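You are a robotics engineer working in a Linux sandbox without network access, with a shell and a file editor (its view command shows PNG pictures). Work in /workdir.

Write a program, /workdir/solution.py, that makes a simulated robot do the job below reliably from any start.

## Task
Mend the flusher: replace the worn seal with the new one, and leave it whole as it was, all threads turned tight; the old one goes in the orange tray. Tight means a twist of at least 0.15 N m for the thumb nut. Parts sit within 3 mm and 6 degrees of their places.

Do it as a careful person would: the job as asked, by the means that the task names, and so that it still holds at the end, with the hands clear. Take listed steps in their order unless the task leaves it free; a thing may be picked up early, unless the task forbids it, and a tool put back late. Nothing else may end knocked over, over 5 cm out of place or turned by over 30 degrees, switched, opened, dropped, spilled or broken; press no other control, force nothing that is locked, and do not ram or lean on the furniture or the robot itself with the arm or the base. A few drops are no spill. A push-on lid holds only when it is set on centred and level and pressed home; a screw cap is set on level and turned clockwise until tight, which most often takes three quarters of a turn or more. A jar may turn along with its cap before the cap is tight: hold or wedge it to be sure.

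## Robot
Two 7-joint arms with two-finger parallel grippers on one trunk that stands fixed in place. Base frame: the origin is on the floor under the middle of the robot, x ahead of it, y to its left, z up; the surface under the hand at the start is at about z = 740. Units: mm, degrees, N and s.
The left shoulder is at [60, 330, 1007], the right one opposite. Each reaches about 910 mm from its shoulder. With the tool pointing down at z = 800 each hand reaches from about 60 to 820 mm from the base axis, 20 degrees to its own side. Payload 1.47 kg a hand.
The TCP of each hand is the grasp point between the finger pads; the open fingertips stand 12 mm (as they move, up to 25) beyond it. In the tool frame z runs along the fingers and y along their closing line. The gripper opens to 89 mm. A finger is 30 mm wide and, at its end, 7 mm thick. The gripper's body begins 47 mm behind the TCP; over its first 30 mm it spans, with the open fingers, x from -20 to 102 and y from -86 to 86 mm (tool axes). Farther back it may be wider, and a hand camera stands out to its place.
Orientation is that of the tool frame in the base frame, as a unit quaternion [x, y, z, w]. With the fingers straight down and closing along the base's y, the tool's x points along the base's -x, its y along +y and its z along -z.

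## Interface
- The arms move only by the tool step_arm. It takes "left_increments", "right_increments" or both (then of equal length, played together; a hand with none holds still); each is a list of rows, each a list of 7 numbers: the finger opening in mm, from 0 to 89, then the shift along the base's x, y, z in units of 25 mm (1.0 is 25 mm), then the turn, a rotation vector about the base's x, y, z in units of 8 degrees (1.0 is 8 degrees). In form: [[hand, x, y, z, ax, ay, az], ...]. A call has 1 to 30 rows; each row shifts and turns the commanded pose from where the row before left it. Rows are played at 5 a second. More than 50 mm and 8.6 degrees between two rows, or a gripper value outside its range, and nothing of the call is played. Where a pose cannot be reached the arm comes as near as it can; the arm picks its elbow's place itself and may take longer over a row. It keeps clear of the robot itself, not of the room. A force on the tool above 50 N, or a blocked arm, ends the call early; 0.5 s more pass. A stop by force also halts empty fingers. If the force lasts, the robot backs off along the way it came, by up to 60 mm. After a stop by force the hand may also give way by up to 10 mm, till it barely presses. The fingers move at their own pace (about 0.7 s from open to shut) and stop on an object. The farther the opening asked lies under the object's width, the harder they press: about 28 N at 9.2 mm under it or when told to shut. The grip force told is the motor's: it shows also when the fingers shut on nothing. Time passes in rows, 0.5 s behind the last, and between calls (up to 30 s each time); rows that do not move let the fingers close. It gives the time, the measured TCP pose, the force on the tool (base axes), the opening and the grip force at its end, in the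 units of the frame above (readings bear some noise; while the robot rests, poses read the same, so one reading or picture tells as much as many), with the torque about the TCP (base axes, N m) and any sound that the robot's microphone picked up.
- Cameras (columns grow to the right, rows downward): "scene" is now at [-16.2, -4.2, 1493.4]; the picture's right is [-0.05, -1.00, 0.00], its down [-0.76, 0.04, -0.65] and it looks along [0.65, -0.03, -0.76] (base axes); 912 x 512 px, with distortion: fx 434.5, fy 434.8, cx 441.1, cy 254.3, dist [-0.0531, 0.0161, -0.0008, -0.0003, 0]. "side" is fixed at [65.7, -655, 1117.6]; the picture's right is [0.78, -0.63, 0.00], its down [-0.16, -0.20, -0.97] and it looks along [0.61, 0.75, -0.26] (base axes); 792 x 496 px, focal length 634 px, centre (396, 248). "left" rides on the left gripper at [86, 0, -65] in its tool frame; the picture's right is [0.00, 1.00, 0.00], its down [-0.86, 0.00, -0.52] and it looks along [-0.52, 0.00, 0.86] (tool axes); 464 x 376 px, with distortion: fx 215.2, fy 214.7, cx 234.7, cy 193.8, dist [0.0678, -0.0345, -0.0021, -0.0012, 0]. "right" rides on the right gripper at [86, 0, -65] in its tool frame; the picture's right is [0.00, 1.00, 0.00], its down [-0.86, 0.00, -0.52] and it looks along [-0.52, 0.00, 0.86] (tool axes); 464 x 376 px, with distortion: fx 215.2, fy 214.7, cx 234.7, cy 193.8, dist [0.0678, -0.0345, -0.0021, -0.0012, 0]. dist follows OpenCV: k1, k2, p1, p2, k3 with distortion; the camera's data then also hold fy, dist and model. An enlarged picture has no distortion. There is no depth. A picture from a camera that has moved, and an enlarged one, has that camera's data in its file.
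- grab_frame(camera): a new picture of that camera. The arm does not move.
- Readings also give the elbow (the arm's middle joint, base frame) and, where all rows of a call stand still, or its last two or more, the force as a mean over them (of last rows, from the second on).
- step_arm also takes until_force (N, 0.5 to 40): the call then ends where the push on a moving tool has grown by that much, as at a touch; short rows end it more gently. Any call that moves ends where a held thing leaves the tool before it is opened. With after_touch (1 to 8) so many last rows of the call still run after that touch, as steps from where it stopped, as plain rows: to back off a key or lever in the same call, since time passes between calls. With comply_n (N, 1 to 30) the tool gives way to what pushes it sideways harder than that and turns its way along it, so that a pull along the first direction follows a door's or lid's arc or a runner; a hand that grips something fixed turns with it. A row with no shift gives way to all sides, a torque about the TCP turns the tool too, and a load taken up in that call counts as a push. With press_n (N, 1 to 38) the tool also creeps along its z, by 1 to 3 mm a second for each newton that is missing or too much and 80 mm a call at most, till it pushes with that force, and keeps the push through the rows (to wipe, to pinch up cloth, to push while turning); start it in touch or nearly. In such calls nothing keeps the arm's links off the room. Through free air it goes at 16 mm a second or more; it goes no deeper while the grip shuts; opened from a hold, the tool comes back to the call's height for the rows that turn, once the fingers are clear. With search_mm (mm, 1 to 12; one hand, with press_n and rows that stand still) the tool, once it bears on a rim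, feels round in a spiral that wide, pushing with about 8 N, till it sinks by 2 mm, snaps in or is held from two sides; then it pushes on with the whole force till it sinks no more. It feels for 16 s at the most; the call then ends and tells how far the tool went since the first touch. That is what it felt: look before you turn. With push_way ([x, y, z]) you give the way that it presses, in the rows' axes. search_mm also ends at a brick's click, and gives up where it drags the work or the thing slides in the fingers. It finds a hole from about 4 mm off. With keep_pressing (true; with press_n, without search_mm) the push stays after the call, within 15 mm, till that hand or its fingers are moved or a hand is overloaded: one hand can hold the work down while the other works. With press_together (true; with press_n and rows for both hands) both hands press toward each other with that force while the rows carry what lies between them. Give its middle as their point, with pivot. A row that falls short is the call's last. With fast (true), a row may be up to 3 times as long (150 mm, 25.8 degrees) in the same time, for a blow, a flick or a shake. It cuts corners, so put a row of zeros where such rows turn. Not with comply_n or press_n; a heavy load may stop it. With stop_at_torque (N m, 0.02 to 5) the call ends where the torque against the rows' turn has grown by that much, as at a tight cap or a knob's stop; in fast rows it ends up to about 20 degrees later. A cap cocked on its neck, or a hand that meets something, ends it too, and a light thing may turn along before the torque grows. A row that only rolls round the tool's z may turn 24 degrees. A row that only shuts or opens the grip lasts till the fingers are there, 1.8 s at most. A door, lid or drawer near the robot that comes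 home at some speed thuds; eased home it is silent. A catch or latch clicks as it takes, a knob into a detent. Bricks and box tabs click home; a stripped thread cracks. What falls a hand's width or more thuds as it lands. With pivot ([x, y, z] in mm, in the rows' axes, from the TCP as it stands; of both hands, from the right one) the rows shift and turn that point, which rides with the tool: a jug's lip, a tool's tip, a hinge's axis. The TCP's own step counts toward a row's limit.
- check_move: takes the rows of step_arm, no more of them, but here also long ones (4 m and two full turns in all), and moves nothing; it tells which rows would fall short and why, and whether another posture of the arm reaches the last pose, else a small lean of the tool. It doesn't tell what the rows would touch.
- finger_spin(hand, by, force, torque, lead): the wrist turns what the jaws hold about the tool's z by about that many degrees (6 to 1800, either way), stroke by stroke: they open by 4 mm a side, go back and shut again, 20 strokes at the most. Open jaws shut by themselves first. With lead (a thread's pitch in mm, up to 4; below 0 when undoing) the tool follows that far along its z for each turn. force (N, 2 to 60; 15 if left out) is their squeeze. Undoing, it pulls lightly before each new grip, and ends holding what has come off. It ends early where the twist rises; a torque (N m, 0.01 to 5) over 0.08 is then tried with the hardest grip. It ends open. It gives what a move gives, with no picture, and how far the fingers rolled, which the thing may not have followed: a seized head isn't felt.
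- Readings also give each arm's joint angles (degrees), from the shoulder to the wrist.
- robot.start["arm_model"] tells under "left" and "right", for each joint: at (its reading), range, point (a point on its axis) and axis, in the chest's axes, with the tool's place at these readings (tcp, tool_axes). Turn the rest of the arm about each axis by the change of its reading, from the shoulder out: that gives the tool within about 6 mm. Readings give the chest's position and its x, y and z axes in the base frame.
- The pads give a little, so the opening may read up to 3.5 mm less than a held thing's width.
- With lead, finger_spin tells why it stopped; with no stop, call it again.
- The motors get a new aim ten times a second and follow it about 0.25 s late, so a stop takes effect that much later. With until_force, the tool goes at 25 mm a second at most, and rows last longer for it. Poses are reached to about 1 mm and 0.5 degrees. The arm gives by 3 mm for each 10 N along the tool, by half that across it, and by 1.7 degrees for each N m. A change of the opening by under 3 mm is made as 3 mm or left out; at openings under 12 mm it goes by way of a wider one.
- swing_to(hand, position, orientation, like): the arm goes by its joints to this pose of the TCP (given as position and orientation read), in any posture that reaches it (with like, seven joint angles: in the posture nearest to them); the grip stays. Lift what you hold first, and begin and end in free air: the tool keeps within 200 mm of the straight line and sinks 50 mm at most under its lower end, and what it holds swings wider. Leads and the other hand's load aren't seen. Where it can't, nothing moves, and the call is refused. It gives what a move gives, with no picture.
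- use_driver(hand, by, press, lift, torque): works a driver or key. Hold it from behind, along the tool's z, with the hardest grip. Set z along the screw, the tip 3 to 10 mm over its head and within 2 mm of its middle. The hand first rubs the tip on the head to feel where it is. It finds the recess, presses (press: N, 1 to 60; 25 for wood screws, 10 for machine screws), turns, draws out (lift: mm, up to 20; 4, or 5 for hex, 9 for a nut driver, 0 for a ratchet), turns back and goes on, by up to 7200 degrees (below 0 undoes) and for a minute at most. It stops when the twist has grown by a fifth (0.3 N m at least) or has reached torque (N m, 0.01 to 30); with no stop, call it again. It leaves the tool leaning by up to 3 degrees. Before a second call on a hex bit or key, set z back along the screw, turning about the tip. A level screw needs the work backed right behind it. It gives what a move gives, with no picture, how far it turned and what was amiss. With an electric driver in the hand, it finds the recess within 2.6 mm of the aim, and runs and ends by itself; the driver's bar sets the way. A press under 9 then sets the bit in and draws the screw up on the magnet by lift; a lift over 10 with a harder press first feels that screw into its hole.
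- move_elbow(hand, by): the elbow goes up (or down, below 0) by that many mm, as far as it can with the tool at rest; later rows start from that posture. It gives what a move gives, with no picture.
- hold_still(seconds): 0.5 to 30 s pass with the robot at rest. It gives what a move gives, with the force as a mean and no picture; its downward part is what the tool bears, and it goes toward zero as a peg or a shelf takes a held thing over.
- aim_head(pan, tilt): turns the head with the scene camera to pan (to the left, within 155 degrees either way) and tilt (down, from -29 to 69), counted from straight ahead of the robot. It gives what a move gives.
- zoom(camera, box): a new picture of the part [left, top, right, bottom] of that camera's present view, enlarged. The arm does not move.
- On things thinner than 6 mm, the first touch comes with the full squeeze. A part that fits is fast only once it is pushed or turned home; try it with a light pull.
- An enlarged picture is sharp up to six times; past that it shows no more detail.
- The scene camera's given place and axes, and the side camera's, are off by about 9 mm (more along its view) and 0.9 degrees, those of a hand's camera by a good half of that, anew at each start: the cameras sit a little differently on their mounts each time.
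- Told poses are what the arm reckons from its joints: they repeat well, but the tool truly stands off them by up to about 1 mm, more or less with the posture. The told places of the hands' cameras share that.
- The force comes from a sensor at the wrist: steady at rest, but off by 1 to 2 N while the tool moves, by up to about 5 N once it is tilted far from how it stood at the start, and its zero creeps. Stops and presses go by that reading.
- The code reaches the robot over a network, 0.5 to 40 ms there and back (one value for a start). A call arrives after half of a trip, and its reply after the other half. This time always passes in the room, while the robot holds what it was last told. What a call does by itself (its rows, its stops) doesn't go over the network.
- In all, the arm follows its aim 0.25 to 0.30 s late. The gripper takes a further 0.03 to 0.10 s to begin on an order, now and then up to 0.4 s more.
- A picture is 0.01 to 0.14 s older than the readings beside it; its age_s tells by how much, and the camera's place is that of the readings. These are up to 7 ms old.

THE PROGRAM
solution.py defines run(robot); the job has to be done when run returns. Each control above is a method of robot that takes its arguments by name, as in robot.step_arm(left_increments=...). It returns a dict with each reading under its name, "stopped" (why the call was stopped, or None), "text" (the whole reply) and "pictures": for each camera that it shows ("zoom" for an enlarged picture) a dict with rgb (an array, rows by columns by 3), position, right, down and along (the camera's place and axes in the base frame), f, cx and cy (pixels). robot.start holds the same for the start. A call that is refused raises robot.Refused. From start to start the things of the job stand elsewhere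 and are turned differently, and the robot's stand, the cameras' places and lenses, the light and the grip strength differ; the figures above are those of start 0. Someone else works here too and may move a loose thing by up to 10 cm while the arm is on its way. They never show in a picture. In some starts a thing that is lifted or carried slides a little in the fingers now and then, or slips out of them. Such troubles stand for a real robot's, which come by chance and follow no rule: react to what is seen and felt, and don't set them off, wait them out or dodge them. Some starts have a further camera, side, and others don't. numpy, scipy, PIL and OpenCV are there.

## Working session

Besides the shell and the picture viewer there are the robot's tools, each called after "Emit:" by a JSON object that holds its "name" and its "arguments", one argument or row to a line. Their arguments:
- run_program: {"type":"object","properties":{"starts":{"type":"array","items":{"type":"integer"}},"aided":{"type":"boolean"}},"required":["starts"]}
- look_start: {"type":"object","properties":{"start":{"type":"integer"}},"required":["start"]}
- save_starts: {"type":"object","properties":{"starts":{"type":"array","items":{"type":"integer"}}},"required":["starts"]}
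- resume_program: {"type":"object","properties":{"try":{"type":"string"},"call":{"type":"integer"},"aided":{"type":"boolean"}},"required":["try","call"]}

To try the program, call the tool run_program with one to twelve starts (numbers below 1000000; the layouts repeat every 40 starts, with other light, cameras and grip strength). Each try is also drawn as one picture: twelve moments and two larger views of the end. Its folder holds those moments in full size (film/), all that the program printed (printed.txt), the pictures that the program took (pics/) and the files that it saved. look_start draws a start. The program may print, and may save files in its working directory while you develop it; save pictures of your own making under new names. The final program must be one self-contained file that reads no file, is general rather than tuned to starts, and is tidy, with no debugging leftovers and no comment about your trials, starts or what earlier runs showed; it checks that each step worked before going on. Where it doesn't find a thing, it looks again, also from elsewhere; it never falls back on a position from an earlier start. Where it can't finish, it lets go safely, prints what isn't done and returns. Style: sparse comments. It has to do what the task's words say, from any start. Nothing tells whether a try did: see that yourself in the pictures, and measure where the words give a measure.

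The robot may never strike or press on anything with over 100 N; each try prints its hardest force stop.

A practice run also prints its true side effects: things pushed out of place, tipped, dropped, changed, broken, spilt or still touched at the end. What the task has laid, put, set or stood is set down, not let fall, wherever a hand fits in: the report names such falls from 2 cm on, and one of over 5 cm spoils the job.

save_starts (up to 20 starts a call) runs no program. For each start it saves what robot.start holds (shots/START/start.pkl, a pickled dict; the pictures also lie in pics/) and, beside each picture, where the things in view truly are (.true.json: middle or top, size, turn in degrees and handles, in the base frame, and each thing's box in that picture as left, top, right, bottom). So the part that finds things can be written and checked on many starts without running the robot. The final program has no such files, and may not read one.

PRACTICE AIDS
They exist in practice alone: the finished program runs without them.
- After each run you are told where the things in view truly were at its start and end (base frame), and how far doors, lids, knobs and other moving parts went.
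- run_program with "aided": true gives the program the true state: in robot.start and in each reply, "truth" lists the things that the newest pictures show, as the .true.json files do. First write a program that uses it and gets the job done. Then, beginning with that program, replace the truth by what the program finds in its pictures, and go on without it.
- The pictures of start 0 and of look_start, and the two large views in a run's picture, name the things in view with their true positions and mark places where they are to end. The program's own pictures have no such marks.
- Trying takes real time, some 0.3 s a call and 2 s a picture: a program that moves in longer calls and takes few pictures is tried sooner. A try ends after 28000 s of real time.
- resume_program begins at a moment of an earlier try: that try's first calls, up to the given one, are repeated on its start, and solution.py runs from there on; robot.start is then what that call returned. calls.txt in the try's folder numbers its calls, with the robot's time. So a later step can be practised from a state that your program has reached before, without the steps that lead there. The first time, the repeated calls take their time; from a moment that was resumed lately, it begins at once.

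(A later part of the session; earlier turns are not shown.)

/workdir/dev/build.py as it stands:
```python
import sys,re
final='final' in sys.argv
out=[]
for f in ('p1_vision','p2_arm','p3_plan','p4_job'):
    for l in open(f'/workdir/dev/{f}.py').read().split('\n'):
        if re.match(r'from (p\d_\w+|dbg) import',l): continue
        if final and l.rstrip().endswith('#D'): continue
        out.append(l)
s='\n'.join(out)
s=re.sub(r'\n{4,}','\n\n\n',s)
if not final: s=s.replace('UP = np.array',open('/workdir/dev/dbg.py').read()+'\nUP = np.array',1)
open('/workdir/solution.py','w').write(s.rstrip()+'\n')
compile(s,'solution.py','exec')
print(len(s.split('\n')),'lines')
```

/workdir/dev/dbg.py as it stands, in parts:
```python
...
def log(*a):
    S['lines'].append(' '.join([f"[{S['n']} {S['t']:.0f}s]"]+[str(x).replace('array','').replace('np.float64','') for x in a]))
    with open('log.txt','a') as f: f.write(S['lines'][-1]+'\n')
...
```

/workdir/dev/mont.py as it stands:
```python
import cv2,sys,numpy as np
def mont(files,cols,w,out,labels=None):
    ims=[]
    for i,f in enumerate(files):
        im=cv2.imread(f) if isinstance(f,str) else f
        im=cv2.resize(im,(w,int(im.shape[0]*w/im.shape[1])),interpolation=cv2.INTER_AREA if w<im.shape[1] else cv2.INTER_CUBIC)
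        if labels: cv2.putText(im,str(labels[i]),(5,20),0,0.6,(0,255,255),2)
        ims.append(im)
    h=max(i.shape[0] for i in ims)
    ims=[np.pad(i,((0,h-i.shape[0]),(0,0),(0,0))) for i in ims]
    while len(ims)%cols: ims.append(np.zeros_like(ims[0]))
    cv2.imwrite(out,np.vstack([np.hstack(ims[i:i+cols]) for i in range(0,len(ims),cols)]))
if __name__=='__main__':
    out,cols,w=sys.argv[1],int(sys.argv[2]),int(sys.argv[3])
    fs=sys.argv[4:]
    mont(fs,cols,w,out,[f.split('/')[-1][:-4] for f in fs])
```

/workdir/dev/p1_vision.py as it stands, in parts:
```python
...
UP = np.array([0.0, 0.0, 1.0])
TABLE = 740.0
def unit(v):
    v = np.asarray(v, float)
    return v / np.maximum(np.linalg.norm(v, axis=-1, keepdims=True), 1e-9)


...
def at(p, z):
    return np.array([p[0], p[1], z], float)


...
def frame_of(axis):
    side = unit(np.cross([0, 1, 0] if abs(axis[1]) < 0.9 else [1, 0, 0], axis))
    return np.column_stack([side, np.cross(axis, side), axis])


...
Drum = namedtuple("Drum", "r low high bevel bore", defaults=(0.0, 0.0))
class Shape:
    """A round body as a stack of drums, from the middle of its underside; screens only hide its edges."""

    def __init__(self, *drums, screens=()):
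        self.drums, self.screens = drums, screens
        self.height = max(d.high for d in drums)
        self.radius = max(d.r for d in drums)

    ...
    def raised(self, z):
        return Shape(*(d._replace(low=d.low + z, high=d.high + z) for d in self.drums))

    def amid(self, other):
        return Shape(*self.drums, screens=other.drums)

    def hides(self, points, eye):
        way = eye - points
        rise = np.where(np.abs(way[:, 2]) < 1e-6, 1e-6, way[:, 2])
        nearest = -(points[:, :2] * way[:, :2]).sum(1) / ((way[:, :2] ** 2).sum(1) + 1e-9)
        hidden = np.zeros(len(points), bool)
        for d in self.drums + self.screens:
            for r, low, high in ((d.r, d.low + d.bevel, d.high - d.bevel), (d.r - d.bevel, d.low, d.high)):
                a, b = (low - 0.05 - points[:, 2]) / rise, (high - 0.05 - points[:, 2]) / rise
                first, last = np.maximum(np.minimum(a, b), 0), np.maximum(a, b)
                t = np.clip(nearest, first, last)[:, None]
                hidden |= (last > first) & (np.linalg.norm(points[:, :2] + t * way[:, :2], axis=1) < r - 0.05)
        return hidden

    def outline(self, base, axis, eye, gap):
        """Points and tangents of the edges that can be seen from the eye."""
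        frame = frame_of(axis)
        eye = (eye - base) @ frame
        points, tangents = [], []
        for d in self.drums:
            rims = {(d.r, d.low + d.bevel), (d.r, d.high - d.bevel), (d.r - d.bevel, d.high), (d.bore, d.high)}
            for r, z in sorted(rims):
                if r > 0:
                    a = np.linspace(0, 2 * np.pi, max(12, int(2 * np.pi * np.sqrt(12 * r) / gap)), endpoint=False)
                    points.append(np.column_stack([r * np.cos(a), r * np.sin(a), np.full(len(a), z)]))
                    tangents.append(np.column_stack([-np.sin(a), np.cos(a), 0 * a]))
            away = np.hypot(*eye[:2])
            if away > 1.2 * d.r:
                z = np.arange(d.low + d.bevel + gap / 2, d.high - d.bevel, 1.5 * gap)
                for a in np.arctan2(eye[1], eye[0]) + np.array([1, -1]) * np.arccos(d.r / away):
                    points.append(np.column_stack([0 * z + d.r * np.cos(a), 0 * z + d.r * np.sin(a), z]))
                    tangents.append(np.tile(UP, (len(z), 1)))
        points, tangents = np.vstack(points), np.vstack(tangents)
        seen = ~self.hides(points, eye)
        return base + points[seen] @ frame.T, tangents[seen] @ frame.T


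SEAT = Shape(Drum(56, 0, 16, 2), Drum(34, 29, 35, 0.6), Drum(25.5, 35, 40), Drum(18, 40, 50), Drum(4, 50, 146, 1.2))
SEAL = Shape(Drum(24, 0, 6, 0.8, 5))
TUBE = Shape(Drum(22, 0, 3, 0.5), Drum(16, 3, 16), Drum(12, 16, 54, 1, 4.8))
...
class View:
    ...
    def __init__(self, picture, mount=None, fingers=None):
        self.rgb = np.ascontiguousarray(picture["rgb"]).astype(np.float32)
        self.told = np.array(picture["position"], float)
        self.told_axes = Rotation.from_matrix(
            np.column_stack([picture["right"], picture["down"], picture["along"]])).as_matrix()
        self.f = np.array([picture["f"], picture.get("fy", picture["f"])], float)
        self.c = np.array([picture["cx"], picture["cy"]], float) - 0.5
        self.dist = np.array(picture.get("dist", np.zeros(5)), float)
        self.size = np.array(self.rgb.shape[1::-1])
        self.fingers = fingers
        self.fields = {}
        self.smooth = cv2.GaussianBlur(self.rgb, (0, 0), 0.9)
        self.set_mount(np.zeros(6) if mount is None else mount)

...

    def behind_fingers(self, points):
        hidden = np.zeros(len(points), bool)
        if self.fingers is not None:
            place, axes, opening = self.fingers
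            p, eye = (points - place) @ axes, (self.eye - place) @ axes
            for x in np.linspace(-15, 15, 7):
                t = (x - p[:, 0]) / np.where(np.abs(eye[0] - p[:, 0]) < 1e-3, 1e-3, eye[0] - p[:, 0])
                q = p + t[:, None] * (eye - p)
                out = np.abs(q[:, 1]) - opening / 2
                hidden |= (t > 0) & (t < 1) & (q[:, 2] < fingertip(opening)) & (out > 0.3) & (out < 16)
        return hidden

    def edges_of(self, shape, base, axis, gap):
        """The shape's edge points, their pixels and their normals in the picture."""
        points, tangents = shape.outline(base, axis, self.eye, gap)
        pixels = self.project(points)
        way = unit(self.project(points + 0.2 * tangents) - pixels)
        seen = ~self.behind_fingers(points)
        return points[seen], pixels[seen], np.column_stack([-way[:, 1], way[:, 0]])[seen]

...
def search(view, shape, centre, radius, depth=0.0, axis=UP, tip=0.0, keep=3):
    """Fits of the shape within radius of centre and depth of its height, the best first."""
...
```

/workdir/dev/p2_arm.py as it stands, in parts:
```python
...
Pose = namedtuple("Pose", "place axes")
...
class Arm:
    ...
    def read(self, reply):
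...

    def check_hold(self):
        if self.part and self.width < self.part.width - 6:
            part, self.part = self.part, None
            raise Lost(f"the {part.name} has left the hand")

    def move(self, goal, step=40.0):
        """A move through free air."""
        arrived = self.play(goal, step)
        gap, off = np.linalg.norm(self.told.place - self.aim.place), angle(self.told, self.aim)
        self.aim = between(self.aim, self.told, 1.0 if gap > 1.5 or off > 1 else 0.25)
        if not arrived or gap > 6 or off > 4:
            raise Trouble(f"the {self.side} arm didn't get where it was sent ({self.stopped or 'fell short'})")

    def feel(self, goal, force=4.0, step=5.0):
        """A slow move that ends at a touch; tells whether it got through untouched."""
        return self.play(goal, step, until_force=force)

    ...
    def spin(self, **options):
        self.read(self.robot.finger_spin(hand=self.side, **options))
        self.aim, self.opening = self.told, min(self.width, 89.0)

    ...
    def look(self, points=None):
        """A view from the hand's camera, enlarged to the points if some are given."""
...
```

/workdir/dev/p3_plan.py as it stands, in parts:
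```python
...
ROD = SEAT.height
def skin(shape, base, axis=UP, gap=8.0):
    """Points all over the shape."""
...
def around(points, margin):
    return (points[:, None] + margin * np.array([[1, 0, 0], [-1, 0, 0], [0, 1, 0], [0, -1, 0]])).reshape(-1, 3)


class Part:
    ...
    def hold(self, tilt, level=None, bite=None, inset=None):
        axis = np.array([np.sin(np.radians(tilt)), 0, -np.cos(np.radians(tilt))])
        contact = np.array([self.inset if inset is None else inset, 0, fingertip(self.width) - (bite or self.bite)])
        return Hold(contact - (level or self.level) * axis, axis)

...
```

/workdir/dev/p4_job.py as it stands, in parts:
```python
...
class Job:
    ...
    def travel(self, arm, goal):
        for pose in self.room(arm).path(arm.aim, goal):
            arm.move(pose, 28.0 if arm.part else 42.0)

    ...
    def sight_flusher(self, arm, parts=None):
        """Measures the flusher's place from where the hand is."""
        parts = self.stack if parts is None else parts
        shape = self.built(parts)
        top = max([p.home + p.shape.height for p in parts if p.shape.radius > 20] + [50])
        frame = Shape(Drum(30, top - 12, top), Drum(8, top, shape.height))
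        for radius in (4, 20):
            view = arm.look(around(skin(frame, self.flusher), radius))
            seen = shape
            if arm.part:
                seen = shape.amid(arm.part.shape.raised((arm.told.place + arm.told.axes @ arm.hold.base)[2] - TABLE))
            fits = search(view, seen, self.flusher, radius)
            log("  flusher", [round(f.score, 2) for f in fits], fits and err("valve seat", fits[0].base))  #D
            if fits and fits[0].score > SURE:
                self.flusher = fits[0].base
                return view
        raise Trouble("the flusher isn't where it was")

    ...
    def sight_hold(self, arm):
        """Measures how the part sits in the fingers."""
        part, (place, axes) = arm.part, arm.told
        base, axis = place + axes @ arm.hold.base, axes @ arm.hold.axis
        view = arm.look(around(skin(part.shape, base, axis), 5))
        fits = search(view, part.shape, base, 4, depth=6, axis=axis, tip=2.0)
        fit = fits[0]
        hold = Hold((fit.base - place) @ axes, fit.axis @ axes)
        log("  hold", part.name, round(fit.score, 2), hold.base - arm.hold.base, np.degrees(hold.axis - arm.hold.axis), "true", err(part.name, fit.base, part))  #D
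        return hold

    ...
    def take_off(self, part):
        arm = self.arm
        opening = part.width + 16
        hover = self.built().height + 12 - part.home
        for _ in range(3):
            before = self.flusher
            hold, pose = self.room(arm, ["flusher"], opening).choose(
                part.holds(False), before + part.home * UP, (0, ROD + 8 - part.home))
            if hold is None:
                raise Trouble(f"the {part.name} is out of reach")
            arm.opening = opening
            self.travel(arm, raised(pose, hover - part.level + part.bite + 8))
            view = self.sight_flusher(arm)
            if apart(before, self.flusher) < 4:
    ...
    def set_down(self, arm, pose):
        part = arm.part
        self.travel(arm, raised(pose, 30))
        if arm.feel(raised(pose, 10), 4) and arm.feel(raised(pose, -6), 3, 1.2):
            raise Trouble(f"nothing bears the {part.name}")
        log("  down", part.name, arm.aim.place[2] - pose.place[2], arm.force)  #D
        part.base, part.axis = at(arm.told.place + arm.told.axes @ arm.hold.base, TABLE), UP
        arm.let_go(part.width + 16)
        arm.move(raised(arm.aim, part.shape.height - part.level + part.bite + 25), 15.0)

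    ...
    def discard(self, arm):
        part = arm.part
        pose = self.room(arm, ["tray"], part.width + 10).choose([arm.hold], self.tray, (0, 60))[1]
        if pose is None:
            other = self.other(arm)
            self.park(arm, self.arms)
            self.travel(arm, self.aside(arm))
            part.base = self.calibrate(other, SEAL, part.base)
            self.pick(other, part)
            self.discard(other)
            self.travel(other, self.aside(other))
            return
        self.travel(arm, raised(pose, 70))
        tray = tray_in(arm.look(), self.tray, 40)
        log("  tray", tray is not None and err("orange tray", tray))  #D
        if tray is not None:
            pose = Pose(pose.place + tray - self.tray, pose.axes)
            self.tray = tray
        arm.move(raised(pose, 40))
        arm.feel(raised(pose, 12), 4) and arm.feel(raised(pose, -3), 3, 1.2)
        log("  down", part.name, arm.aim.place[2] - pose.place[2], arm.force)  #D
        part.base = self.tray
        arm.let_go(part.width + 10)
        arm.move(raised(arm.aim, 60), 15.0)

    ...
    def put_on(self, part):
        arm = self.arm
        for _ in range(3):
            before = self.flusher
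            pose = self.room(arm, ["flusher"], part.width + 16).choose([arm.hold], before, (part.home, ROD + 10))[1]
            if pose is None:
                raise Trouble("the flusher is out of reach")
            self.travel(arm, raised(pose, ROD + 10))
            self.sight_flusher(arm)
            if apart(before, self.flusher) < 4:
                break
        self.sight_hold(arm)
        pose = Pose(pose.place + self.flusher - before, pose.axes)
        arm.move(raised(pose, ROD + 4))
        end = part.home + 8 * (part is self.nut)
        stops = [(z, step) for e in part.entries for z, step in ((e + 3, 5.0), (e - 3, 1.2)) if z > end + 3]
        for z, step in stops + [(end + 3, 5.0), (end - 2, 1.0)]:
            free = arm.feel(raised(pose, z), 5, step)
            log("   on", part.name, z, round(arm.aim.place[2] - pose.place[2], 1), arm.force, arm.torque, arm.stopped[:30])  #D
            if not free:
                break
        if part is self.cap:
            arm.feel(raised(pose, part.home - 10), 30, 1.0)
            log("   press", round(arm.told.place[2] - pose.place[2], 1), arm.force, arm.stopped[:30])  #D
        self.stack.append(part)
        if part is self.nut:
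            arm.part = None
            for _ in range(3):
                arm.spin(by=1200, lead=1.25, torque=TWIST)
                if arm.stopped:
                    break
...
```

```bash
cd /workdir; ls runs/010_start0; cat runs/010_start0/log.txt | cut -c1-260
```

```text
calls.txt
film
film.png
log.txt
pics
printed.txt
solution.py
trace.txt
[2 5s]       # swing_to {'hand': 'left'} | None [] [330.0, 449.4, 1131.5] 88.8 [-40. -34.  11. 120.   6.  94.  -7.]
[3 8s]       # swing_to {'hand': 'right'} | None [] [330.6, -450.0, 1131.7] 88.8 [-41. -34.  11. 120.   6.  94.  -8.]
[5 10s] survey left err [-9.5  4.4] err [-7.4  4.6] err [6.7 5.6] (([800.9,  73.8, 740. ]), (352.0))
[8 14s] cal 0 0 [(([15. , -8.6, 10.2]), 0.62), (([15. , -8.6, 10.2]), 0.62), (([15. , -8.6, 10.2]), 0.61)]
[10 21s] cal 50 0 [(([-6.1, -2.9,  8.8]), 0.52), (([-6.1, -2.9,  8.7]), 0.52), (([-6.1, -2.9,  8.8]), 0.52)]
[12 25s] cal -50 0 [(([6.7, 8.8, 8.6]), 0.57), (([6.7, 8.8, 8.6]), 0.57), (([6.7, 8.8, 8.6]), 0.57)]
[14 27s] cal 0 0 [(([-1.2, -5.5,  8.8]), 0.56), (([-1.1, -5.5,  8.9]), 0.56), (([-1.1, -5.5,  8.8]), 0.56)]
[14 27s] mount [-3.5  0.3 10.7 -0.3  0.2 -0.3] 0.54 err [-1.   0.4]
[16 29s]   flusher [0.54, 0.51, 0.27] err [-1.2  0.5]
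[16 29s]   level rod cap -0.11 0.63
[19 33s]   grip rod cap 21.6 [-0.5 -1.9  0.7]
[20 35s]       # step_arm {'until_force': 30} | None ['heard: pop'] [619.5, 204.4, 922.5] 21.6 [-16.  26.  35.  95. -16.  64.  10.]
[21 35s]   hold rod cap 0.59 [ 0.5 -0.1  0.7] [-0.3 -0.1  0. ] true err [-1.   0.3  0. ]
[25 43s]   down rod cap 0.40000000000009095 [ 0.2 -0.1  0.3]
[30 48s]   flusher [0.51, 0.29, 0.2] err [-1.3  0.5]
[30 48s]   level thumb nut 0.12 0.49
[33 117s]       # finger_spin {'hand': 'left', 'by': -1200, 'lead': -1.25} | None ['fingers rolled: -880.0', 'strokes: 6'] [620.8, 203.5, 889.2] 44.1 [ 22.  25. -12.  98.   6.  58. 156.]
[34 191s]       # finger_spin {'hand': 'left', 'by': -1200, 'lead': -1.25} | None ['fingers rolled: -900.0', 'strokes: 6'] [620.8, 202.9, 892.1] 43.7 [ 28.  24. -18.  99.   8.  58. 155.]
[35 235s]       # finger_spin {'hand': 'left', 'by': -1200, 'lead': -1.25} | it has come off its thread and is still held ['fingers rolled: -540.0', 'strokes: 4'] [620.2, 203.0, 899.2] 28.3 [ 29.  24. -19.  98.   8.  58. 156.]
[38 237s]   hold thumb nut 0.53 [-0.2 -0.   0.4] [ 0.8 -0.1  0. ] true err [-0.6  0.3 -0.1] tilt 2
[42 247s]   down thumb nut 0.37000000000000455 [ 0.1  0.  -0.1]
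[47 251s]   flusher [0.51, 0.51, 0.23] err [-0.6  0.7]
[47 251s]   level valve cage -0.04 0.66
[50 257s]   grip valve cage 57.1 [ 0.  -0.2  0.5]
[52 263s]   hold valve cage 0.68 [-0.4 -0.4 -0.4] [0.2 0.2 0. ] true err [-0.7  0.7 -0.3]
[56 270s]   down valve cage -0.10000000000002274 [-0.1  0.1  0.5]
[61 275s]   flusher [0.54, 0.26, 0.24] err [-1.1  0.7]
[61 275s]   level float -0.09 0.82
[64 282s]   grip float 43.7 [ 0.3 -0.1 -0.1]
[66 286s]   hold float 0.8 [ 0.3 -0.2 -0.4] [-0.4  0.1  0. ] true err [-0.8  0.2  0.2]
[70 293s]   down float -0.5866666666665878 [0.  0.1 0.2]
[75 298s]   flusher [0.49, 0.47, 0.35] err [-1.1  0.4]
[75 298s]   level lift tube 0.25 0.6
[78 304s]   grip lift tube 23.5 [ 0.  -0.3  0.1]
[80 308s]   hold lift tube 0.54 [-0.6  0.1  1.3] [-0.2  0.   0. ] true err [-1.8  0.9 -0.7]
[84 316s]   down lift tube 0.47500000000002274 [ 0.3 -0.1 -0.2]
[88 320s]   flusher [0.49, 0.29, 0.23] err [-1.1  0.7]
[88 320s]   level worn seal -1.16 0.75
[91 328s]   grip worn seal 44.7 [-0.1  0.2 -0.5]
[93 332s]   hold worn seal 0.4 [-3.4 -0.3  5.6] [-0.3 -1.8 -0.2] true err [-0.7  1.  -6.5] tilt 2
[96 338s]   tray err [-2.3 -0.4]
[99 344s]   down worn seal 7.5389914844682835 [-0.1  0.3  0.4]
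[104 352s]   sight new seal [0.46, 0.29, 0.07] err [-0.6  0.7  0. ]
[106 353s]   sight new seal [0.56, 0.37, 0.36] err [-0.5  0.3  0. ]
[109 358s]   grip new seal 44.7 [-0.1  0.  -0.2]
[113 362s]   flusher [0.4, 0.31, 0.26] err [-0.   0.1]
[114 362s]   hold new seal 0.39 [-4.8  1.3  5.5] [-0.5  0.3 -0.3] true err [-1.1  0.2 -8. ] tilt 2
[116 363s]    on new seal 149 149.0 [-0.4  0.2 -0.2] [-0.  -0.1  0. ] 
[117 365s]    on new seal 143 143.0 [-0.5  0.  -0.2] [-0. -0.  0.] 
[118 366s]    on new seal 53 142.9 [-0.4  0.3 -0.6] [-0.1 -0.1  0. ] stopped in row 2 (left hand): 
[121 368s]   flusher [0.43, 0.3, 0.25] err [-1.   0.6]
[121 368s]   level new seal -1.09 0.77
[124 372s]   sight lift tube [0.51, 0.47, 0.23] err [-1.4  0.2  0. ]
[127 376s]   grip lift tube 23.5 [ 0.1  0.2 -0.2]
[131 381s]   flusher [0.42, 0.41, 0.32] err [-0.8  0.2]
[132 381s]   hold lift tube 0.56 [-0.6 -0.2  0.7] [-0.2  0.   0. ] true err [-2.   1.  -1.4]
[134 382s]    on lift tube 149 149.0 [ 0.1 -0.1 -0.1] [0. 0. 0.] 
[135 384s]    on lift tube 143 143.0 [0.  0.2 0.4] [ 0.   0.1 -0. ] 
[136 385s]    on lift tube 59 142.4 [ 0.7  0.  -1. ] [0.  0.1 0. ] stopped in row 2 (left hand): 
[139 387s]   flusher [0.47, 0.35, 0.28] err [-1.  -0.1]
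[139 387s]   level lift tube 0.22 0.6
[141 388s]   sight float [0.7, 0.55, 0.18] err [-1.3  0.5  0. ]
[144 392s]   grip float 43.7 [ 0.4  0.2 -0.1]
[148 397s]   flusher [0.5, 0.36, 0.35] err [-1.1 -0.2]
[149 397s]   hold float 0.81 [-0.2 -0.   1.2] [-0.1 -0.2  0. ] true err [-1.3  0.9 -0.4]
[151 398s]    on float 149 149.0 [ 0.3 -0.1 -0.2] [ 0.  0. -0.] 
[152 400s]    on float 143 143.0 [ 0.4 -0.1 -0.2] [0. 0. 0.] 
[153 402s]    on float 113 113.0 [ 0.1  0.  -0.1] [ 0.  0. -0.] 
[154 403s]    on float 107 107.0 [ 0.4 -0.2 -0.3] [ 0.   0.1 -0. ] 
[155 405s]    on float 75 75.0 [ 0.3  0.3 -0.1] [-0.  0.  0.] 
[156 407s]    on float 70 72.9 [0.2 0.  0.3] [ 0.  0. -0.] stopped in row 5 (left hand): 
[159 412s]   flusher [0.46, 0.46, 0.28] err [-0.5 -0.1]
[159 412s]   level float -0.49 0.81
[162 415s]   sight valve cage [0.69, 0.28, 0.28] err [-1.3  0.7  0.5]
[165 421s]   grip valve cage 57.1 [ 0.2  0.  -0.1]
[169 425s]   flusher [0.5, 0.3, 0.25] err [-0.7 -0.1]
[170 425s]   hold valve cage 0.7 [-0.3 -0.2  0.4] [0.2 0.  0. ] true err [-0.6  0.3  0. ]
[172 427s]    on valve cage 149 149.0 [ 0.4  0.  -0.5] [0.  0.1 0. ] 
[173 428s]    on valve cage 143 143.0 [ 0.2  0.2 -0.6] [-0.  0.  0.] 
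[174 431s]    on valve cage 103 103.0 [ 0.1 -0.3 -0.6] [0.1 0.  0. ] 
[175 432s]    on valve cage 97 97.0 [ 0.4 -0.1 -0.7] [ 0.   0.1 -0. ] 
[176 434s]    on valve cage 71 71.0 [ 0.5  0.1 -0.6] [-0.   0.1  0. ] 
[177 435s]    on valve cage 65 65.0 [-1.   0.6  2.1] [-0.  0. -0.] 
[178 436s]    on valve cage 59 59.0 [ 0.   0.7 -0.3] [0.  0.1 0. ] 
[179 438s]    on valve cage 53 53.0 [-0.1  0.3 -0.3] [0. 0. 0.] 
[180 439s]    on valve cage 43 43.0 [ 0.   0.  -0.5] [0. 0. 0.] 
[181 440s]    on valve cage 38 38.0 [ 0.2  0.4 -0.4] [-0.  0.  0.] 
[182 442s]    on valve cage 33 35.5 [0.5 0.5 0.3] [-0.   0.1 -0. ] stopped in row 5 (left hand): 
[185 446s]   flusher [0.5, 0.27, 0.24] err [-0.8  0.1]
[185 446s]   level valve cage 0.03 0.65
[188 449s]   sight thumb nut [0.48, 0.2, 0.16] err [-0.6  1.   0. ]
[191 453s]   grip thumb nut 28.3 [ 0.5  0.2 -0.2]
[195 457s]   flusher [0.53, 0.33, 0.28] err [-1.  -0.1]
[196 457s]   hold thumb nut 0.58 [-0.4 -0.  -0.3] [ 0.2 -0.1  0. ] true err [-0.9  0.9 -0.5]
[198 459s]    on thumb nut 149 149.0 [0.5 0.  0. ] [0.  0.1 0. ] 
[199 460s]    on thumb nut 143 143.0 [0.1 0.3 1.2] [0.  0.1 0. ] 
[200 461s]    on thumb nut 129 142.7 [ 0.1  0.3 -0.3] [0. 0. 0.] stopped in row 2 (left hand): 
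[201 481s]       # finger_spin {'hand': 'left', 'by': 1200, 'lead': 1.25, 'torque': 0.25} | the grip shut on nothing ['fingers rolled: 190.0', 'strokes: 2'] [621.3, 202.9, 908.3] 8.0 [ -8.  25.  25.  96. -12.  62.  -2.]
[204 484s]   flusher [0.36, 0.21, 0.2] err [-0.7  0. ]
[205 484s]   flusher [0.39, 0.28, 0.21] err [-0.6  0.1]
[205 484s]   level thumb nut -2.65 0.19
[208 487s]   sight rod cap [0.5, 0.15, 0.12] err [-1.4 -0.1 -0.5]
[211 491s]   grip rod cap 21.6 [ 0.6  0.1 -0.2]
[215 495s]   flusher [0.35, 0.35, 0.16] err [-1.3  0.5]
[216 495s]   flusher [0.42, 0.32, 0.25] err [-0.7 -0. ]
[217 495s]   hold rod cap 0.58 [ 0.3 -0.3  0.3] [0.1 0.2 0. ] true err [-1.2  0.3 -0.1]
[219 497s]    on rod cap 149 149.0 [ 0.3  0.  -0.2] [0. 0. 0.] 
[220 498s]    on rod cap 143 143.0 [-0.8  0.4  2.9] [0.  0.1 0. ] 
[221 499s]    on rod cap 139 144.2 [0.1 0.3 0.4] [0.  0.1 0. ] stopped in row 1 (left hand): 
[222 504s]    press 135.5 [-6.4  2.3 15.9] 
[225 508s]   flusher [0.31, 0.21, 0.21] err [-2.1  0.6]
[226 508s]   flusher [0.43, 0.43, 0.24] err [-0.9 -0.1]
[226 508s]   level rod cap 1.42 0.64
```

View /workdir/runs/010_start0/film.png

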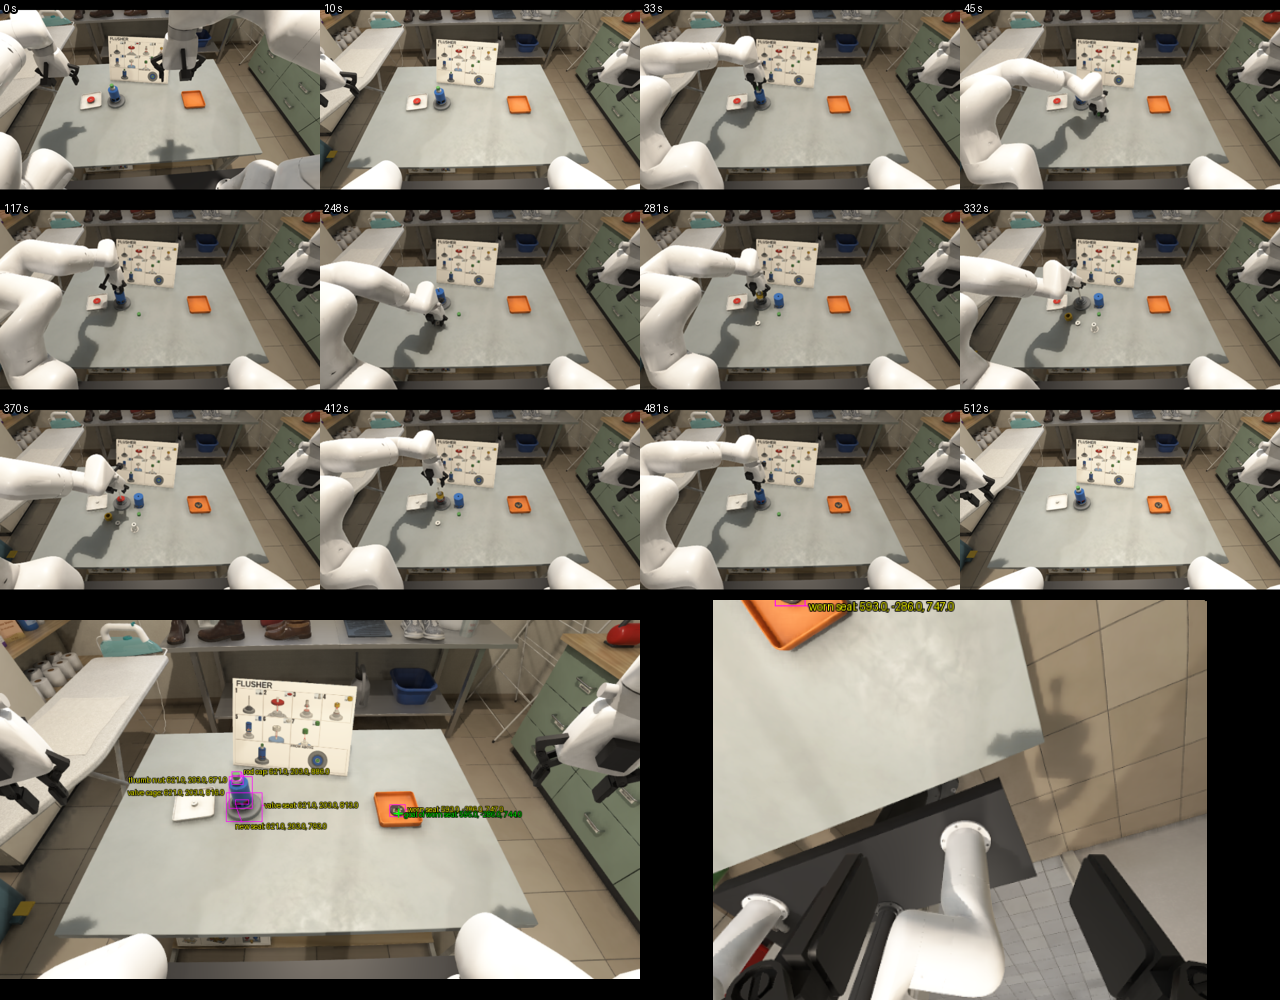

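```bash
cd /workdir/runs/010_start0; grep -E "^(11[5-9]|13[3-6]|19[7-9]|20[01]|21[89]|22[0-3]|9[89]|15[56]) " trace.txt | cut -c1-330; ls pics | tr '\n' ' ' | cut -c1-900
```

```text
98 341.8 step_arm left n6 g37 d[ -0.    0.2 -28.2] p[588.8, -281.6, 776.2] F[-0.2, 0.3, -0.5] T[-0.07, -0.1, 0.0] w44.7 j[ 44.  65.   7.  62. -15.  20.  10.] None []
99 343.8 step_arm left n13 g37 d[  0.   0. -15.] p[589.4, -282.0, 772.6] F[-0.1, 0.3, 0.4] T[-0.06, -0.09, -0.01] w44.7 j[ 44.  66.   7.  61. -15.  20.  10.] stopped in row 7 (left hand): the force on the tool changed by as much as was asked; the commanded pose now lies on the row's line, as far along as the tool got []
115 362.6 step_arm left n1 g37 d[ 1.  -0.8 -6.1] p[616.2, 203.7, 911.2] F[-0.2, 0.3, -0.6] T[-0.05, -0.08, 0.01] w44.7 j[-14.   9.  25. 132. -18.   6.  14.] None []
116 363.3 step_arm left n1 g37 d[-0.   0.1 -1. ] p[616.2, 204.5, 910.0] F[-0.4, 0.2, -0.2] T[-0.04, -0.07, 0.01] w44.7 j[-14.   9.  24. 132. -18.   6.  14.] None []
117 364.9 step_arm left n5 g37 d[ 0.  0. -6.] p[616.0, 203.8, 904.4] F[-0.5, 0.0, -0.2] T[-0.01, -0.04, 0.02] w44.7 j[-12.  10.  23. 132. -20.   5.  15.] None []
118 365.8 step_arm left n18 g37 d[  0.   0. -90.] p[616.0, 204.0, 904.0] F[-0.4, 0.3, -0.6] T[-0.05, -0.1, 0.0] w44.7 j[-12.  10.  23. 132. -20.   5.  16.] stopped in row 2 (left hand): the force on the tool changed by as much as was asked; the commanded pose now lies on the row's line, as far along as the tool got []
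119 366.8 step_arm left n1 g64 d[0. 0. 0.] p[616.1, 203.8, 904.2] F[-0.4, 0.1, -0.1] T[-0.01, -0.07, 0.01] w64.0 j[-12.  10.  23. 132. -20.   5.  16.] None []
133 381.7 step_arm left n1 g13 d[ 0.1 -0.4 -5.8] p[620.2, 203.6, 938.5] F[0.4, 0.3, -0.4] T[-0.03, 0.04, 0.0] w23.5 j[-12.  24.  30.  94. -13.  66.   8.] None []
134 382.4 step_arm left n1 g13 d[ 0.  -0.1 -1.1] p[620.3, 203.6, 937.3] F[0.1, -0.1, -0.1] T[0.04, 0.02, 0.0] w23.5 j[-12.  24.  30.  94. -13.  66.   8.] None []
135 383.9 step_arm left n5 g13 d[ 0.  0. -6.] p[620.3, 203.5, 931.8] F[0.0, 0.2, 0.4] T[0.0, 0.09, -0.01] w23.5 j[-12.  24.  30.  94. -13.  65.   8.] None []
136 384.9 step_arm left n17 g13 d[  0.   0. -84.] p[620.3, 204.2, 930.6] F[0.7, 0.0, -1.0] T[0.01, 0.08, 0.0] w23.5 j[-12.  24.  30.  94. -13.  65.   8.] stopped in row 2 (left hand): the force on the tool changed by as much as was asked; the commanded pose now lies on the row's line, as far along as the tool got []
155 405.1 step_arm left n7 g33 d[  0.   0. -32.] p[620.2, 202.8, 846.1] F[0.3, 0.3, -0.1] T[-0.03, 0.03, 0.0] w43.7 j[-11.  30.  28. 100. -17.  53.  11.] None []
156 407.0 step_arm left n5 g33 d[ 0.  0. -5.] p[620.5, 202.7, 844.7] F[0.2, 0.0, 0.3] T[0.01, 0.03, -0.01] w43.7 j[-11.  30.  27. 100. -17.  53.  11.] stopped in row 5 (left hand): the force on the tool changed by as much as was asked; the commanded pose now lies on the row's line, as far along as the tool got []
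197 458.0 step_arm left n1 g18 d[-0.2 -0.3 -6.1] p[620.2, 202.6, 917.3] F[0.6, 0.1, -0.2] T[0.01, 0.08, 0.0] w28.3 j[-11.  25.  29.  96. -13.  63.   9.] None []
198 458.7 step_arm left n1 g18 d[-0.   0.1 -0.9] p[620.1, 202.7, 916.3] F[0.5, 0.0, 0.0] T[0.02, 0.07, 0.0] w28.3 j[-11.  25.  29.  96. -13.  62.   9.] None []
199 460.3 step_arm left n5 g18 d[ 0.  0. -6.] p[620.0, 202.9, 910.9] F[0.1, 0.3, 1.2] T[0.03, 0.09, 0.0] w28.3 j[-11.  25.  29.  96. -14.  62.   9.] None []
200 461.3 step_arm left n3 g18 d[  0.   0. -14.] p[620.1, 203.2, 910.2] F[0.1, 0.3, -0.3] T[0.03, 0.03, 0.0] w28.3 j[-11.  25.  29.  96. -14.  62.   9.] stopped in row 2 (left hand): the force on the tool changed by as much as was asked; the commanded pose now lies on the row's line, as far along as the tool got []
201 481.4 finger_spin left n1 g0 d[0 0 0] p[621.3, 202.9, 908.3] F[1.5, 1.7, 0.0] T[0.04, 0.1, 0.0] w8.0 j[ -8.  25.  25.  96. -12.  62.  -2.] the grip shut on nothing ['fingers rolled: 190.0', 'strokes: 2']
218 495.9 step_arm left n1 g11 d[-0.  -0.1 -5.9] p[620.7, 202.8, 918.7] F[0.6, 0.0, -0.2] T[0.03, 0.07, 0.0] w21.6 j[ -5.  24.  21.  96. -10.  63.   6.] None []
219 496.7 step_arm left n1 g11 d[-0.1  0.  -1.1] p[620.3, 202.7, 917.6] F[0.3, 0.0, -0.2] T[0.02, 0.03, 0.0] w21.6 j[ -5.  24.  21.  96. -10.  62.   6.] None []
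220 498.2 step_arm left n5 g11 d[ 0.  0. -6.] p[620.6, 202.9, 912.8] F[-0.8, 0.4, 2.9] T[0.02, 0.13, 0.01] w21.6 j[ -5.  24.  21.  96. -10.  62.   6.] None []
221 499.3 step_arm left n1 g11 d[ 0.  0. -4.] p[620.4, 203.0, 912.5] F[0.1, 0.3, 0.4] T[0.01, 0.1, 0.0] w21.6 j[ -5.  24.  21.  96. -10.  62.   6.] stopped in row 1 (left hand): the force on the tool changed by as much as was asked; the commanded pose now lies on the row's line, as far along as the tool got []
222 503.6 step_arm left n19 g11 d[  0.    0.  -18.2] p[620.8, 203.0, 903.8] F[-6.4, 2.3, 15.9] T[0.02, 0.24, 0.04] w21.6 j[ -5.  24.  21.  97. -10.  60.   7.] None []
223 505.4 step_arm left n1 g38 d[0. 0. 0.] p[620.6, 203.0, 903.8] F[0.5, 0.2, -0.4] T[0.0, 0.06, 0.02] w37.6 j[ -5.  24.  21.  97. -10.  60.   7.] None []
000_left.json 000_left.png 000_right.json 000_right.png 000_scene.json 000_scene.png 000_side.json 000_side.png 006_scene.json 006_scene.png 009_zoom.json 009_zoom.png 012_zoom.json 012_zoom.png 014_zoom.json 014_zoom.png 017_zoom.json 017_zoom.png 019_zoom.json 019_zoom.png 025_zoom.json 025_zoom.png 036_zoom.json 036_zoom.png 048_zoom.json 048_zoom.png 058_zoom.json 058_zoom.png 064_zoom.json 064_zoom.png 073_zoom.json 073_zoom.png 079_zoom.json 079_zoom.png 089_zoom.json 089_zoom.png 094_zoom.json 094_zoom.png 103_zoom.json 103_zoom.png 109_zoom.json 109_zoom.png 112_left.json 112_left.png 121_zoom.json 121_zoom.png 123_zoom.json 123_zoom.png 130_zoom.json 130_zoom.png 131_zoom.json 131_zoom.png 138_zoom.json 138_zoom.png 142_zoom.json 142_zoom.png 149_zoom.json 149_zoom.png 150_zoom.json 150_zoom.png 157_zoom.json 157_zoom.png 159_zoom.json 159_zoom.png 167_zoom.json 167_zoom.png 168
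```

```bash
cd /workdir/runs/010_start0; python3 ../../dev/mont.py ../../dev/m0.png 4 480 pics/103_zoom.png pics/109_zoom.png pics/112_left.png pics/123_zoom.png pics/130_zoom.png pics/131_zoom.png pics/138_zoom.png pics/149_zoom.png pics/150_zoom.png $(ls pics/*zoom.png | tail -11)
```

```text
(no output)
```

View /workdir/dev/m0.png

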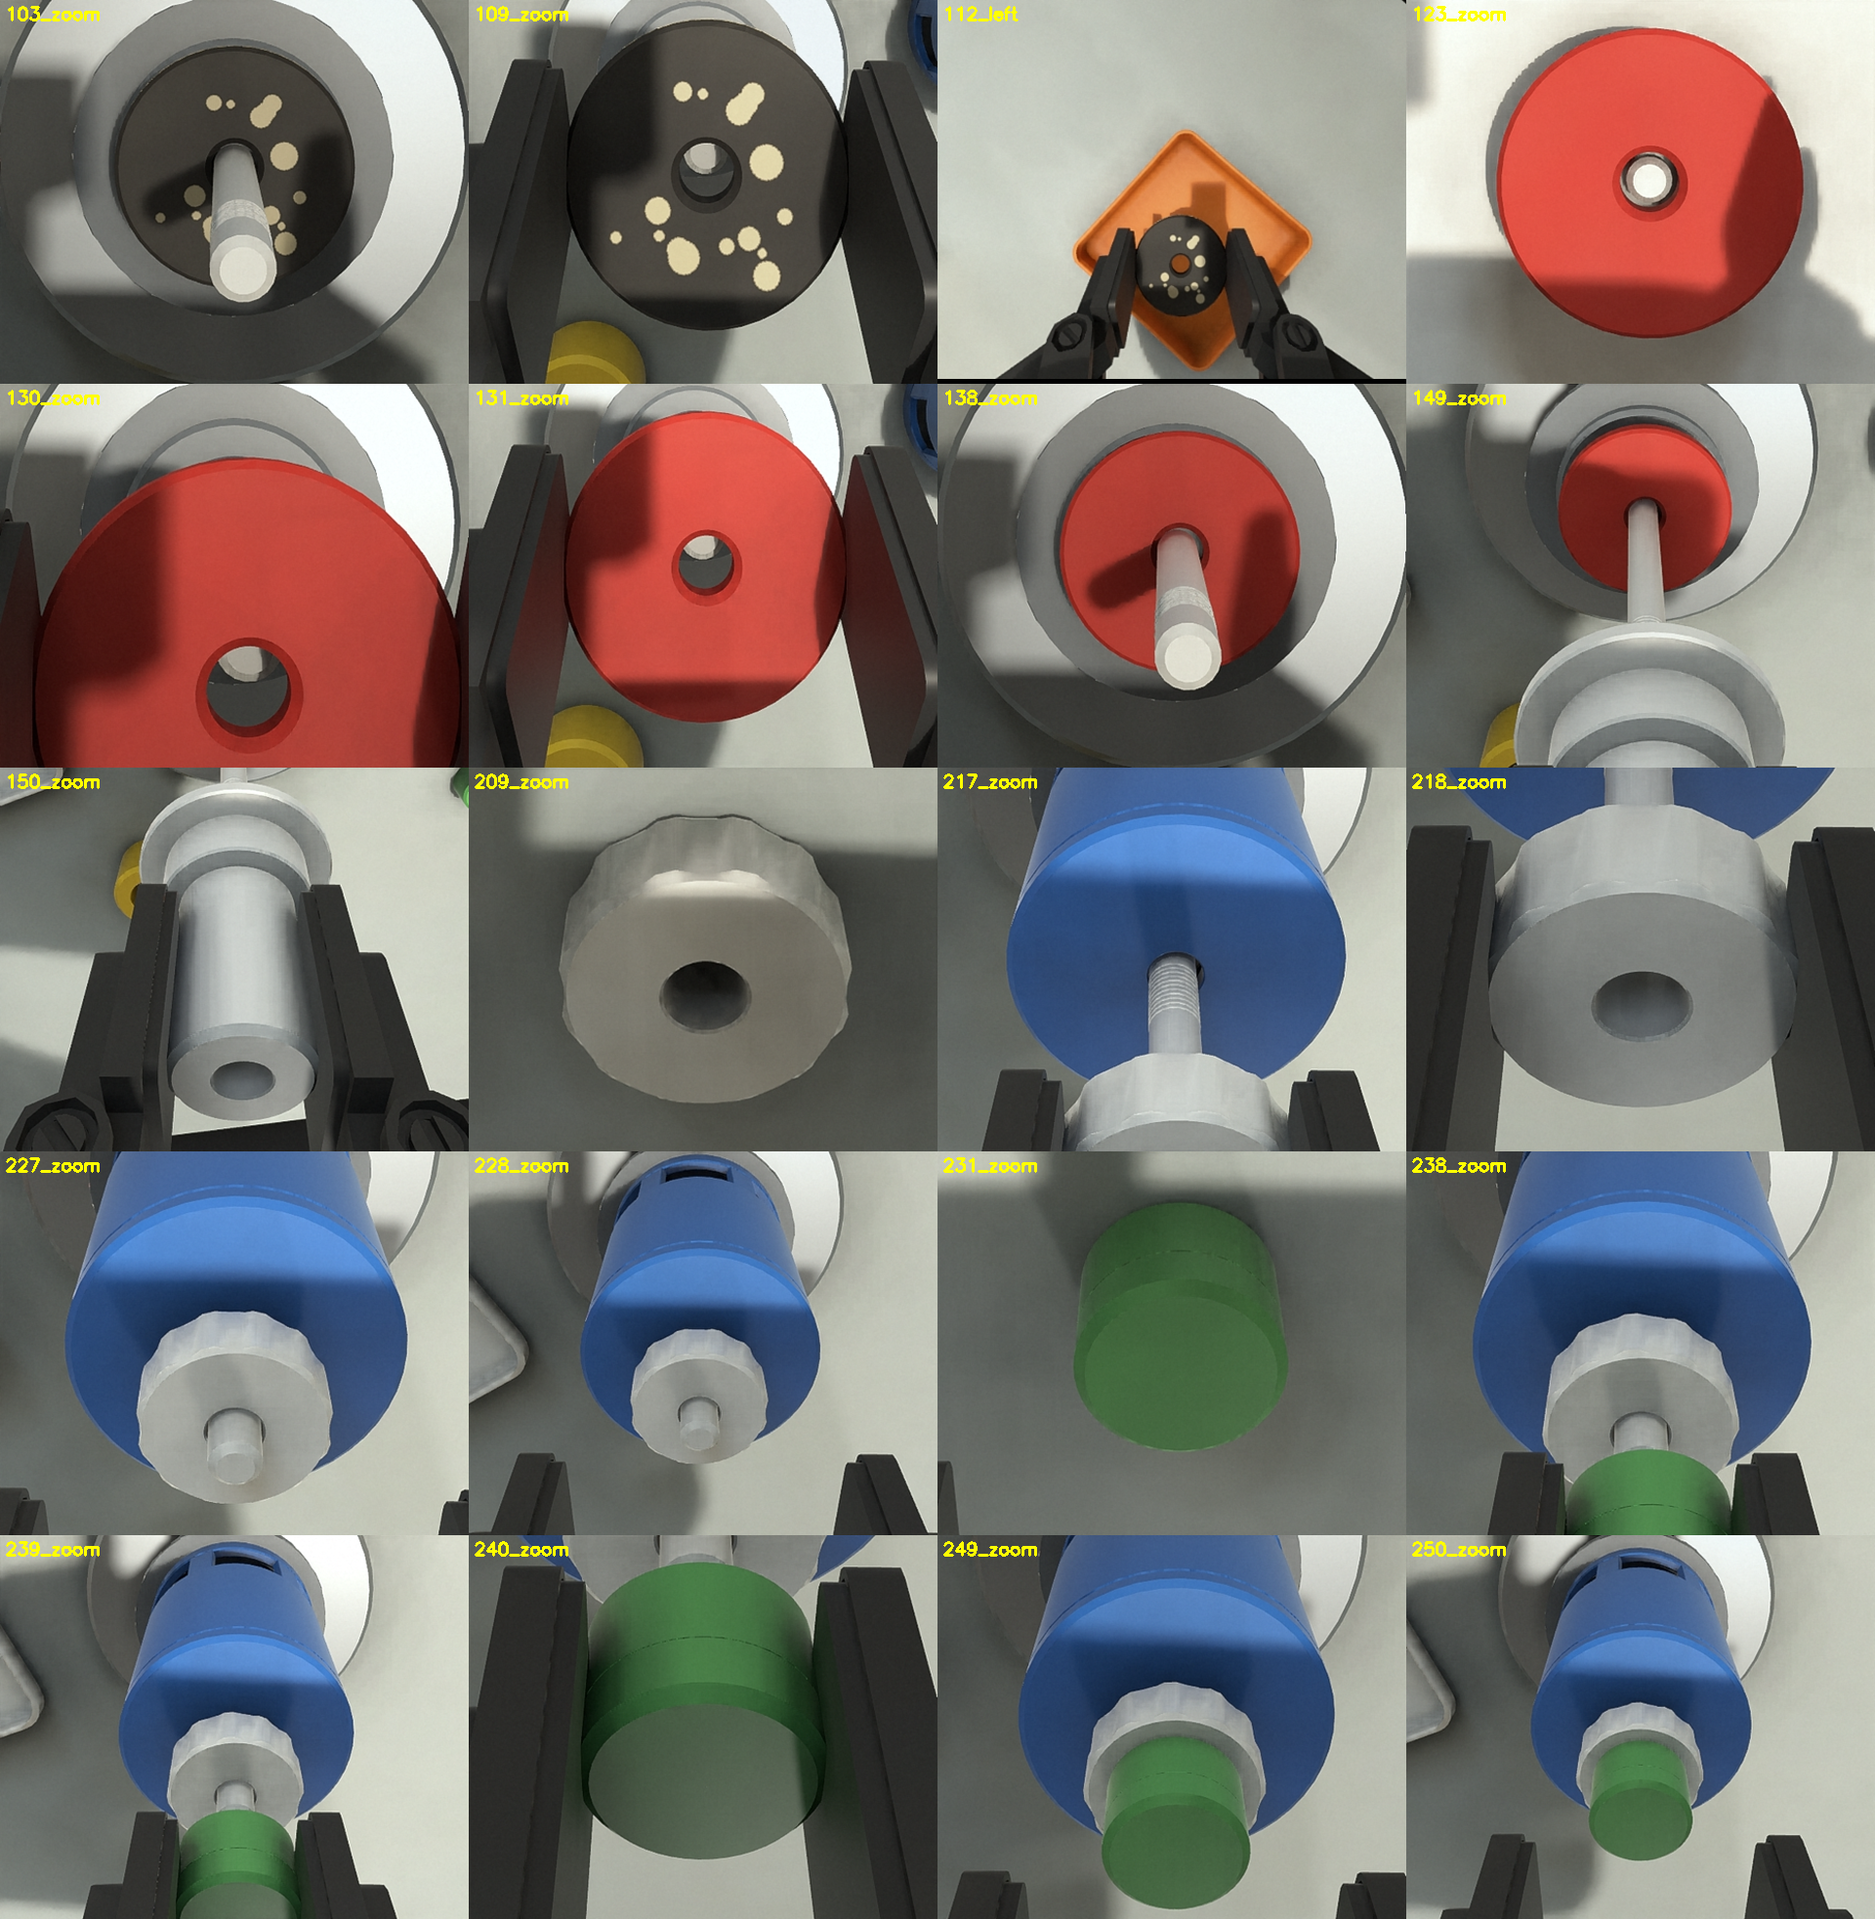

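```bash
cd /workdir/dev; python3 - <<'EOF'
s=open('p1_vision.py').read()
s=s.replace('''    def __init__(self, *drums, screens=()):
        self.drums, self.screens = drums, screens
''','''    def __init__(self, *drums, screens=(), squash=np.eye(3)):
        self.drums, self.screens, self.squash = drums, screens, squash
''')
s=s.replace('''    def hides(self, points, eye):
''','''    def squeezed(self, axes, share):
        """Narrower along the y of these axes, and a little longer across."""
        bulge = np.diag([1.5 - share / 2, share, 1.5 - share / 2])
        return Shape(*self.drums, squash=axes @ bulge @ axes.T)

    def hides(self, points, eye):
''')
s=s.replace("return base + points[seen] @ frame.T, tangents[seen] @ frame.T","return base + points[seen] @ frame.T @ self.squash, tangents[seen] @ frame.T @ self.squash")
s=s.replace('''        self.fingers = fingers
''','''        self.fingers, self.load = fingers, None
''')
s=s.replace('''    def behind_fingers(self, points):
        hidden = np.zeros(len(points), bool)
''','''    def behind_hand(self, points):
        hidden = np.zeros(len(points), bool)
        if self.load is not None:
            shape, base, axis = self.load
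            hidden |= shape.hides((points - base) @ frame_of(axis), (self.eye - base) @ frame_of(axis))
''').replace("self.behind_fingers","self.behind_hand")
s=s.replace("SEAL = Shape(Drum(24, 0, 6, 0.8, 5))","SEAL = Shape(Drum(24, 0, 6, 0.8, 5.8))")
open('p1_vision.py','w').write(s)

s=open('p4_job.py').read()
s=s.replace('''            seen = shape
            if arm.part:
                seen = shape.amid(arm.part.shape.raised((arm.told.place + arm.told.axes @ arm.hold.base)[2] - TABLE))
            fits = search(view, seen, self.flusher, radius)
''','''            if arm.part:
                view.load = (arm.part.shape, *arm.held())
            fits = search(view, shape, self.flusher, radius)
''')
s=s.replace('''        base, axis = place + axes @ arm.hold.base, axes @ arm.hold.axis
        view = arm.look(around(skin(part.shape, base, axis), 5))
        fits = search(view, part.shape, base, 4, depth=6, axis=axis, tip=2.0)
''','''        base, axis = arm.held()
        view = arm.look(around(skin(part.shape, base, axis), 5))
        shape = SEAL.squeezed(axes, arm.width / part.width) if part.shape is SEAL else part.shape
        fits = search(view, shape, base, 4, depth=6, axis=axis, tip=2.0)
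''')
s=s.replace("at(arm.told.place + arm.told.axes @ arm.hold.base, TABLE), UP","at(arm.held()[0], TABLE), UP")
s=s.replace('''            self.travel(arm, raised(pose, ROD + 10))
            self.sight_flusher(arm)
''','''            back = 65 * arm.hold.axis[0] * unit(at(pose.axes[:, 0], 0))
            self.travel(arm, Pose(pose.place - back + (ROD + 10) * UP, pose.axes))
            self.sight_flusher(arm)
''')
a=s.index("        arm.move(raised(pose, ROD + 4))"); b=s.index("        if part is self.cap:\n            arm.feel(raised(pose, part.home - 10)")
s=s[:a]+'''        arm.move(raised(pose, ROD + 10), 20.0)
        end = part.home + 8 * (part is self.nut)
        stops = [(z, step) for e in part.entries for z, step in ((e + 3, 5.0), (e - 7, 1.2)) if z > end + 3]
        for z, step in stops + [(end + 3, 5.0), (end - 2, 1.0)]:
            for force in (5, 8, 11):
                free = arm.feel(raised(pose, z), force, step)
                level = arm.aim.place[2] - pose.place[2]
                if not free:  #D
                    log("   on", part.name, z, force, round(level - end, 1), round(level, 1), arm.force, arm.torque, arm.stopped[:18])  #D
                if free or level < end + 1.5:
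                    break
            if not free:
                break
'''+s[b:]
s=s.replace("for _ in range(3):\n                arm.spin(by=1200","for _ in range(5):\n                arm.spin(by=1200")
s=s.replace('''        part.base = self.tray
        arm.let_go''','''        part.base = self.tray
        arm.let_go''')
s=s.replace("arm.feel(raised(pose, 12), 4) and","arm.feel(raised(pose, 14), 4) and")
open('p4_job.py','w').write(s)
s=open('p2_arm.py').read()
s=s.replace('''    def check_hold(self):''','''    def held(self):
        """Where the held part's base and axis are."""
        return self.told.place + self.told.axes @ self.hold.base, self.told.axes @ self.hold.axis

    def check_hold(self):''')
open('p2_arm.py','w').write(s)
EOF
python3 build.py
```

```text
1118 lines
```

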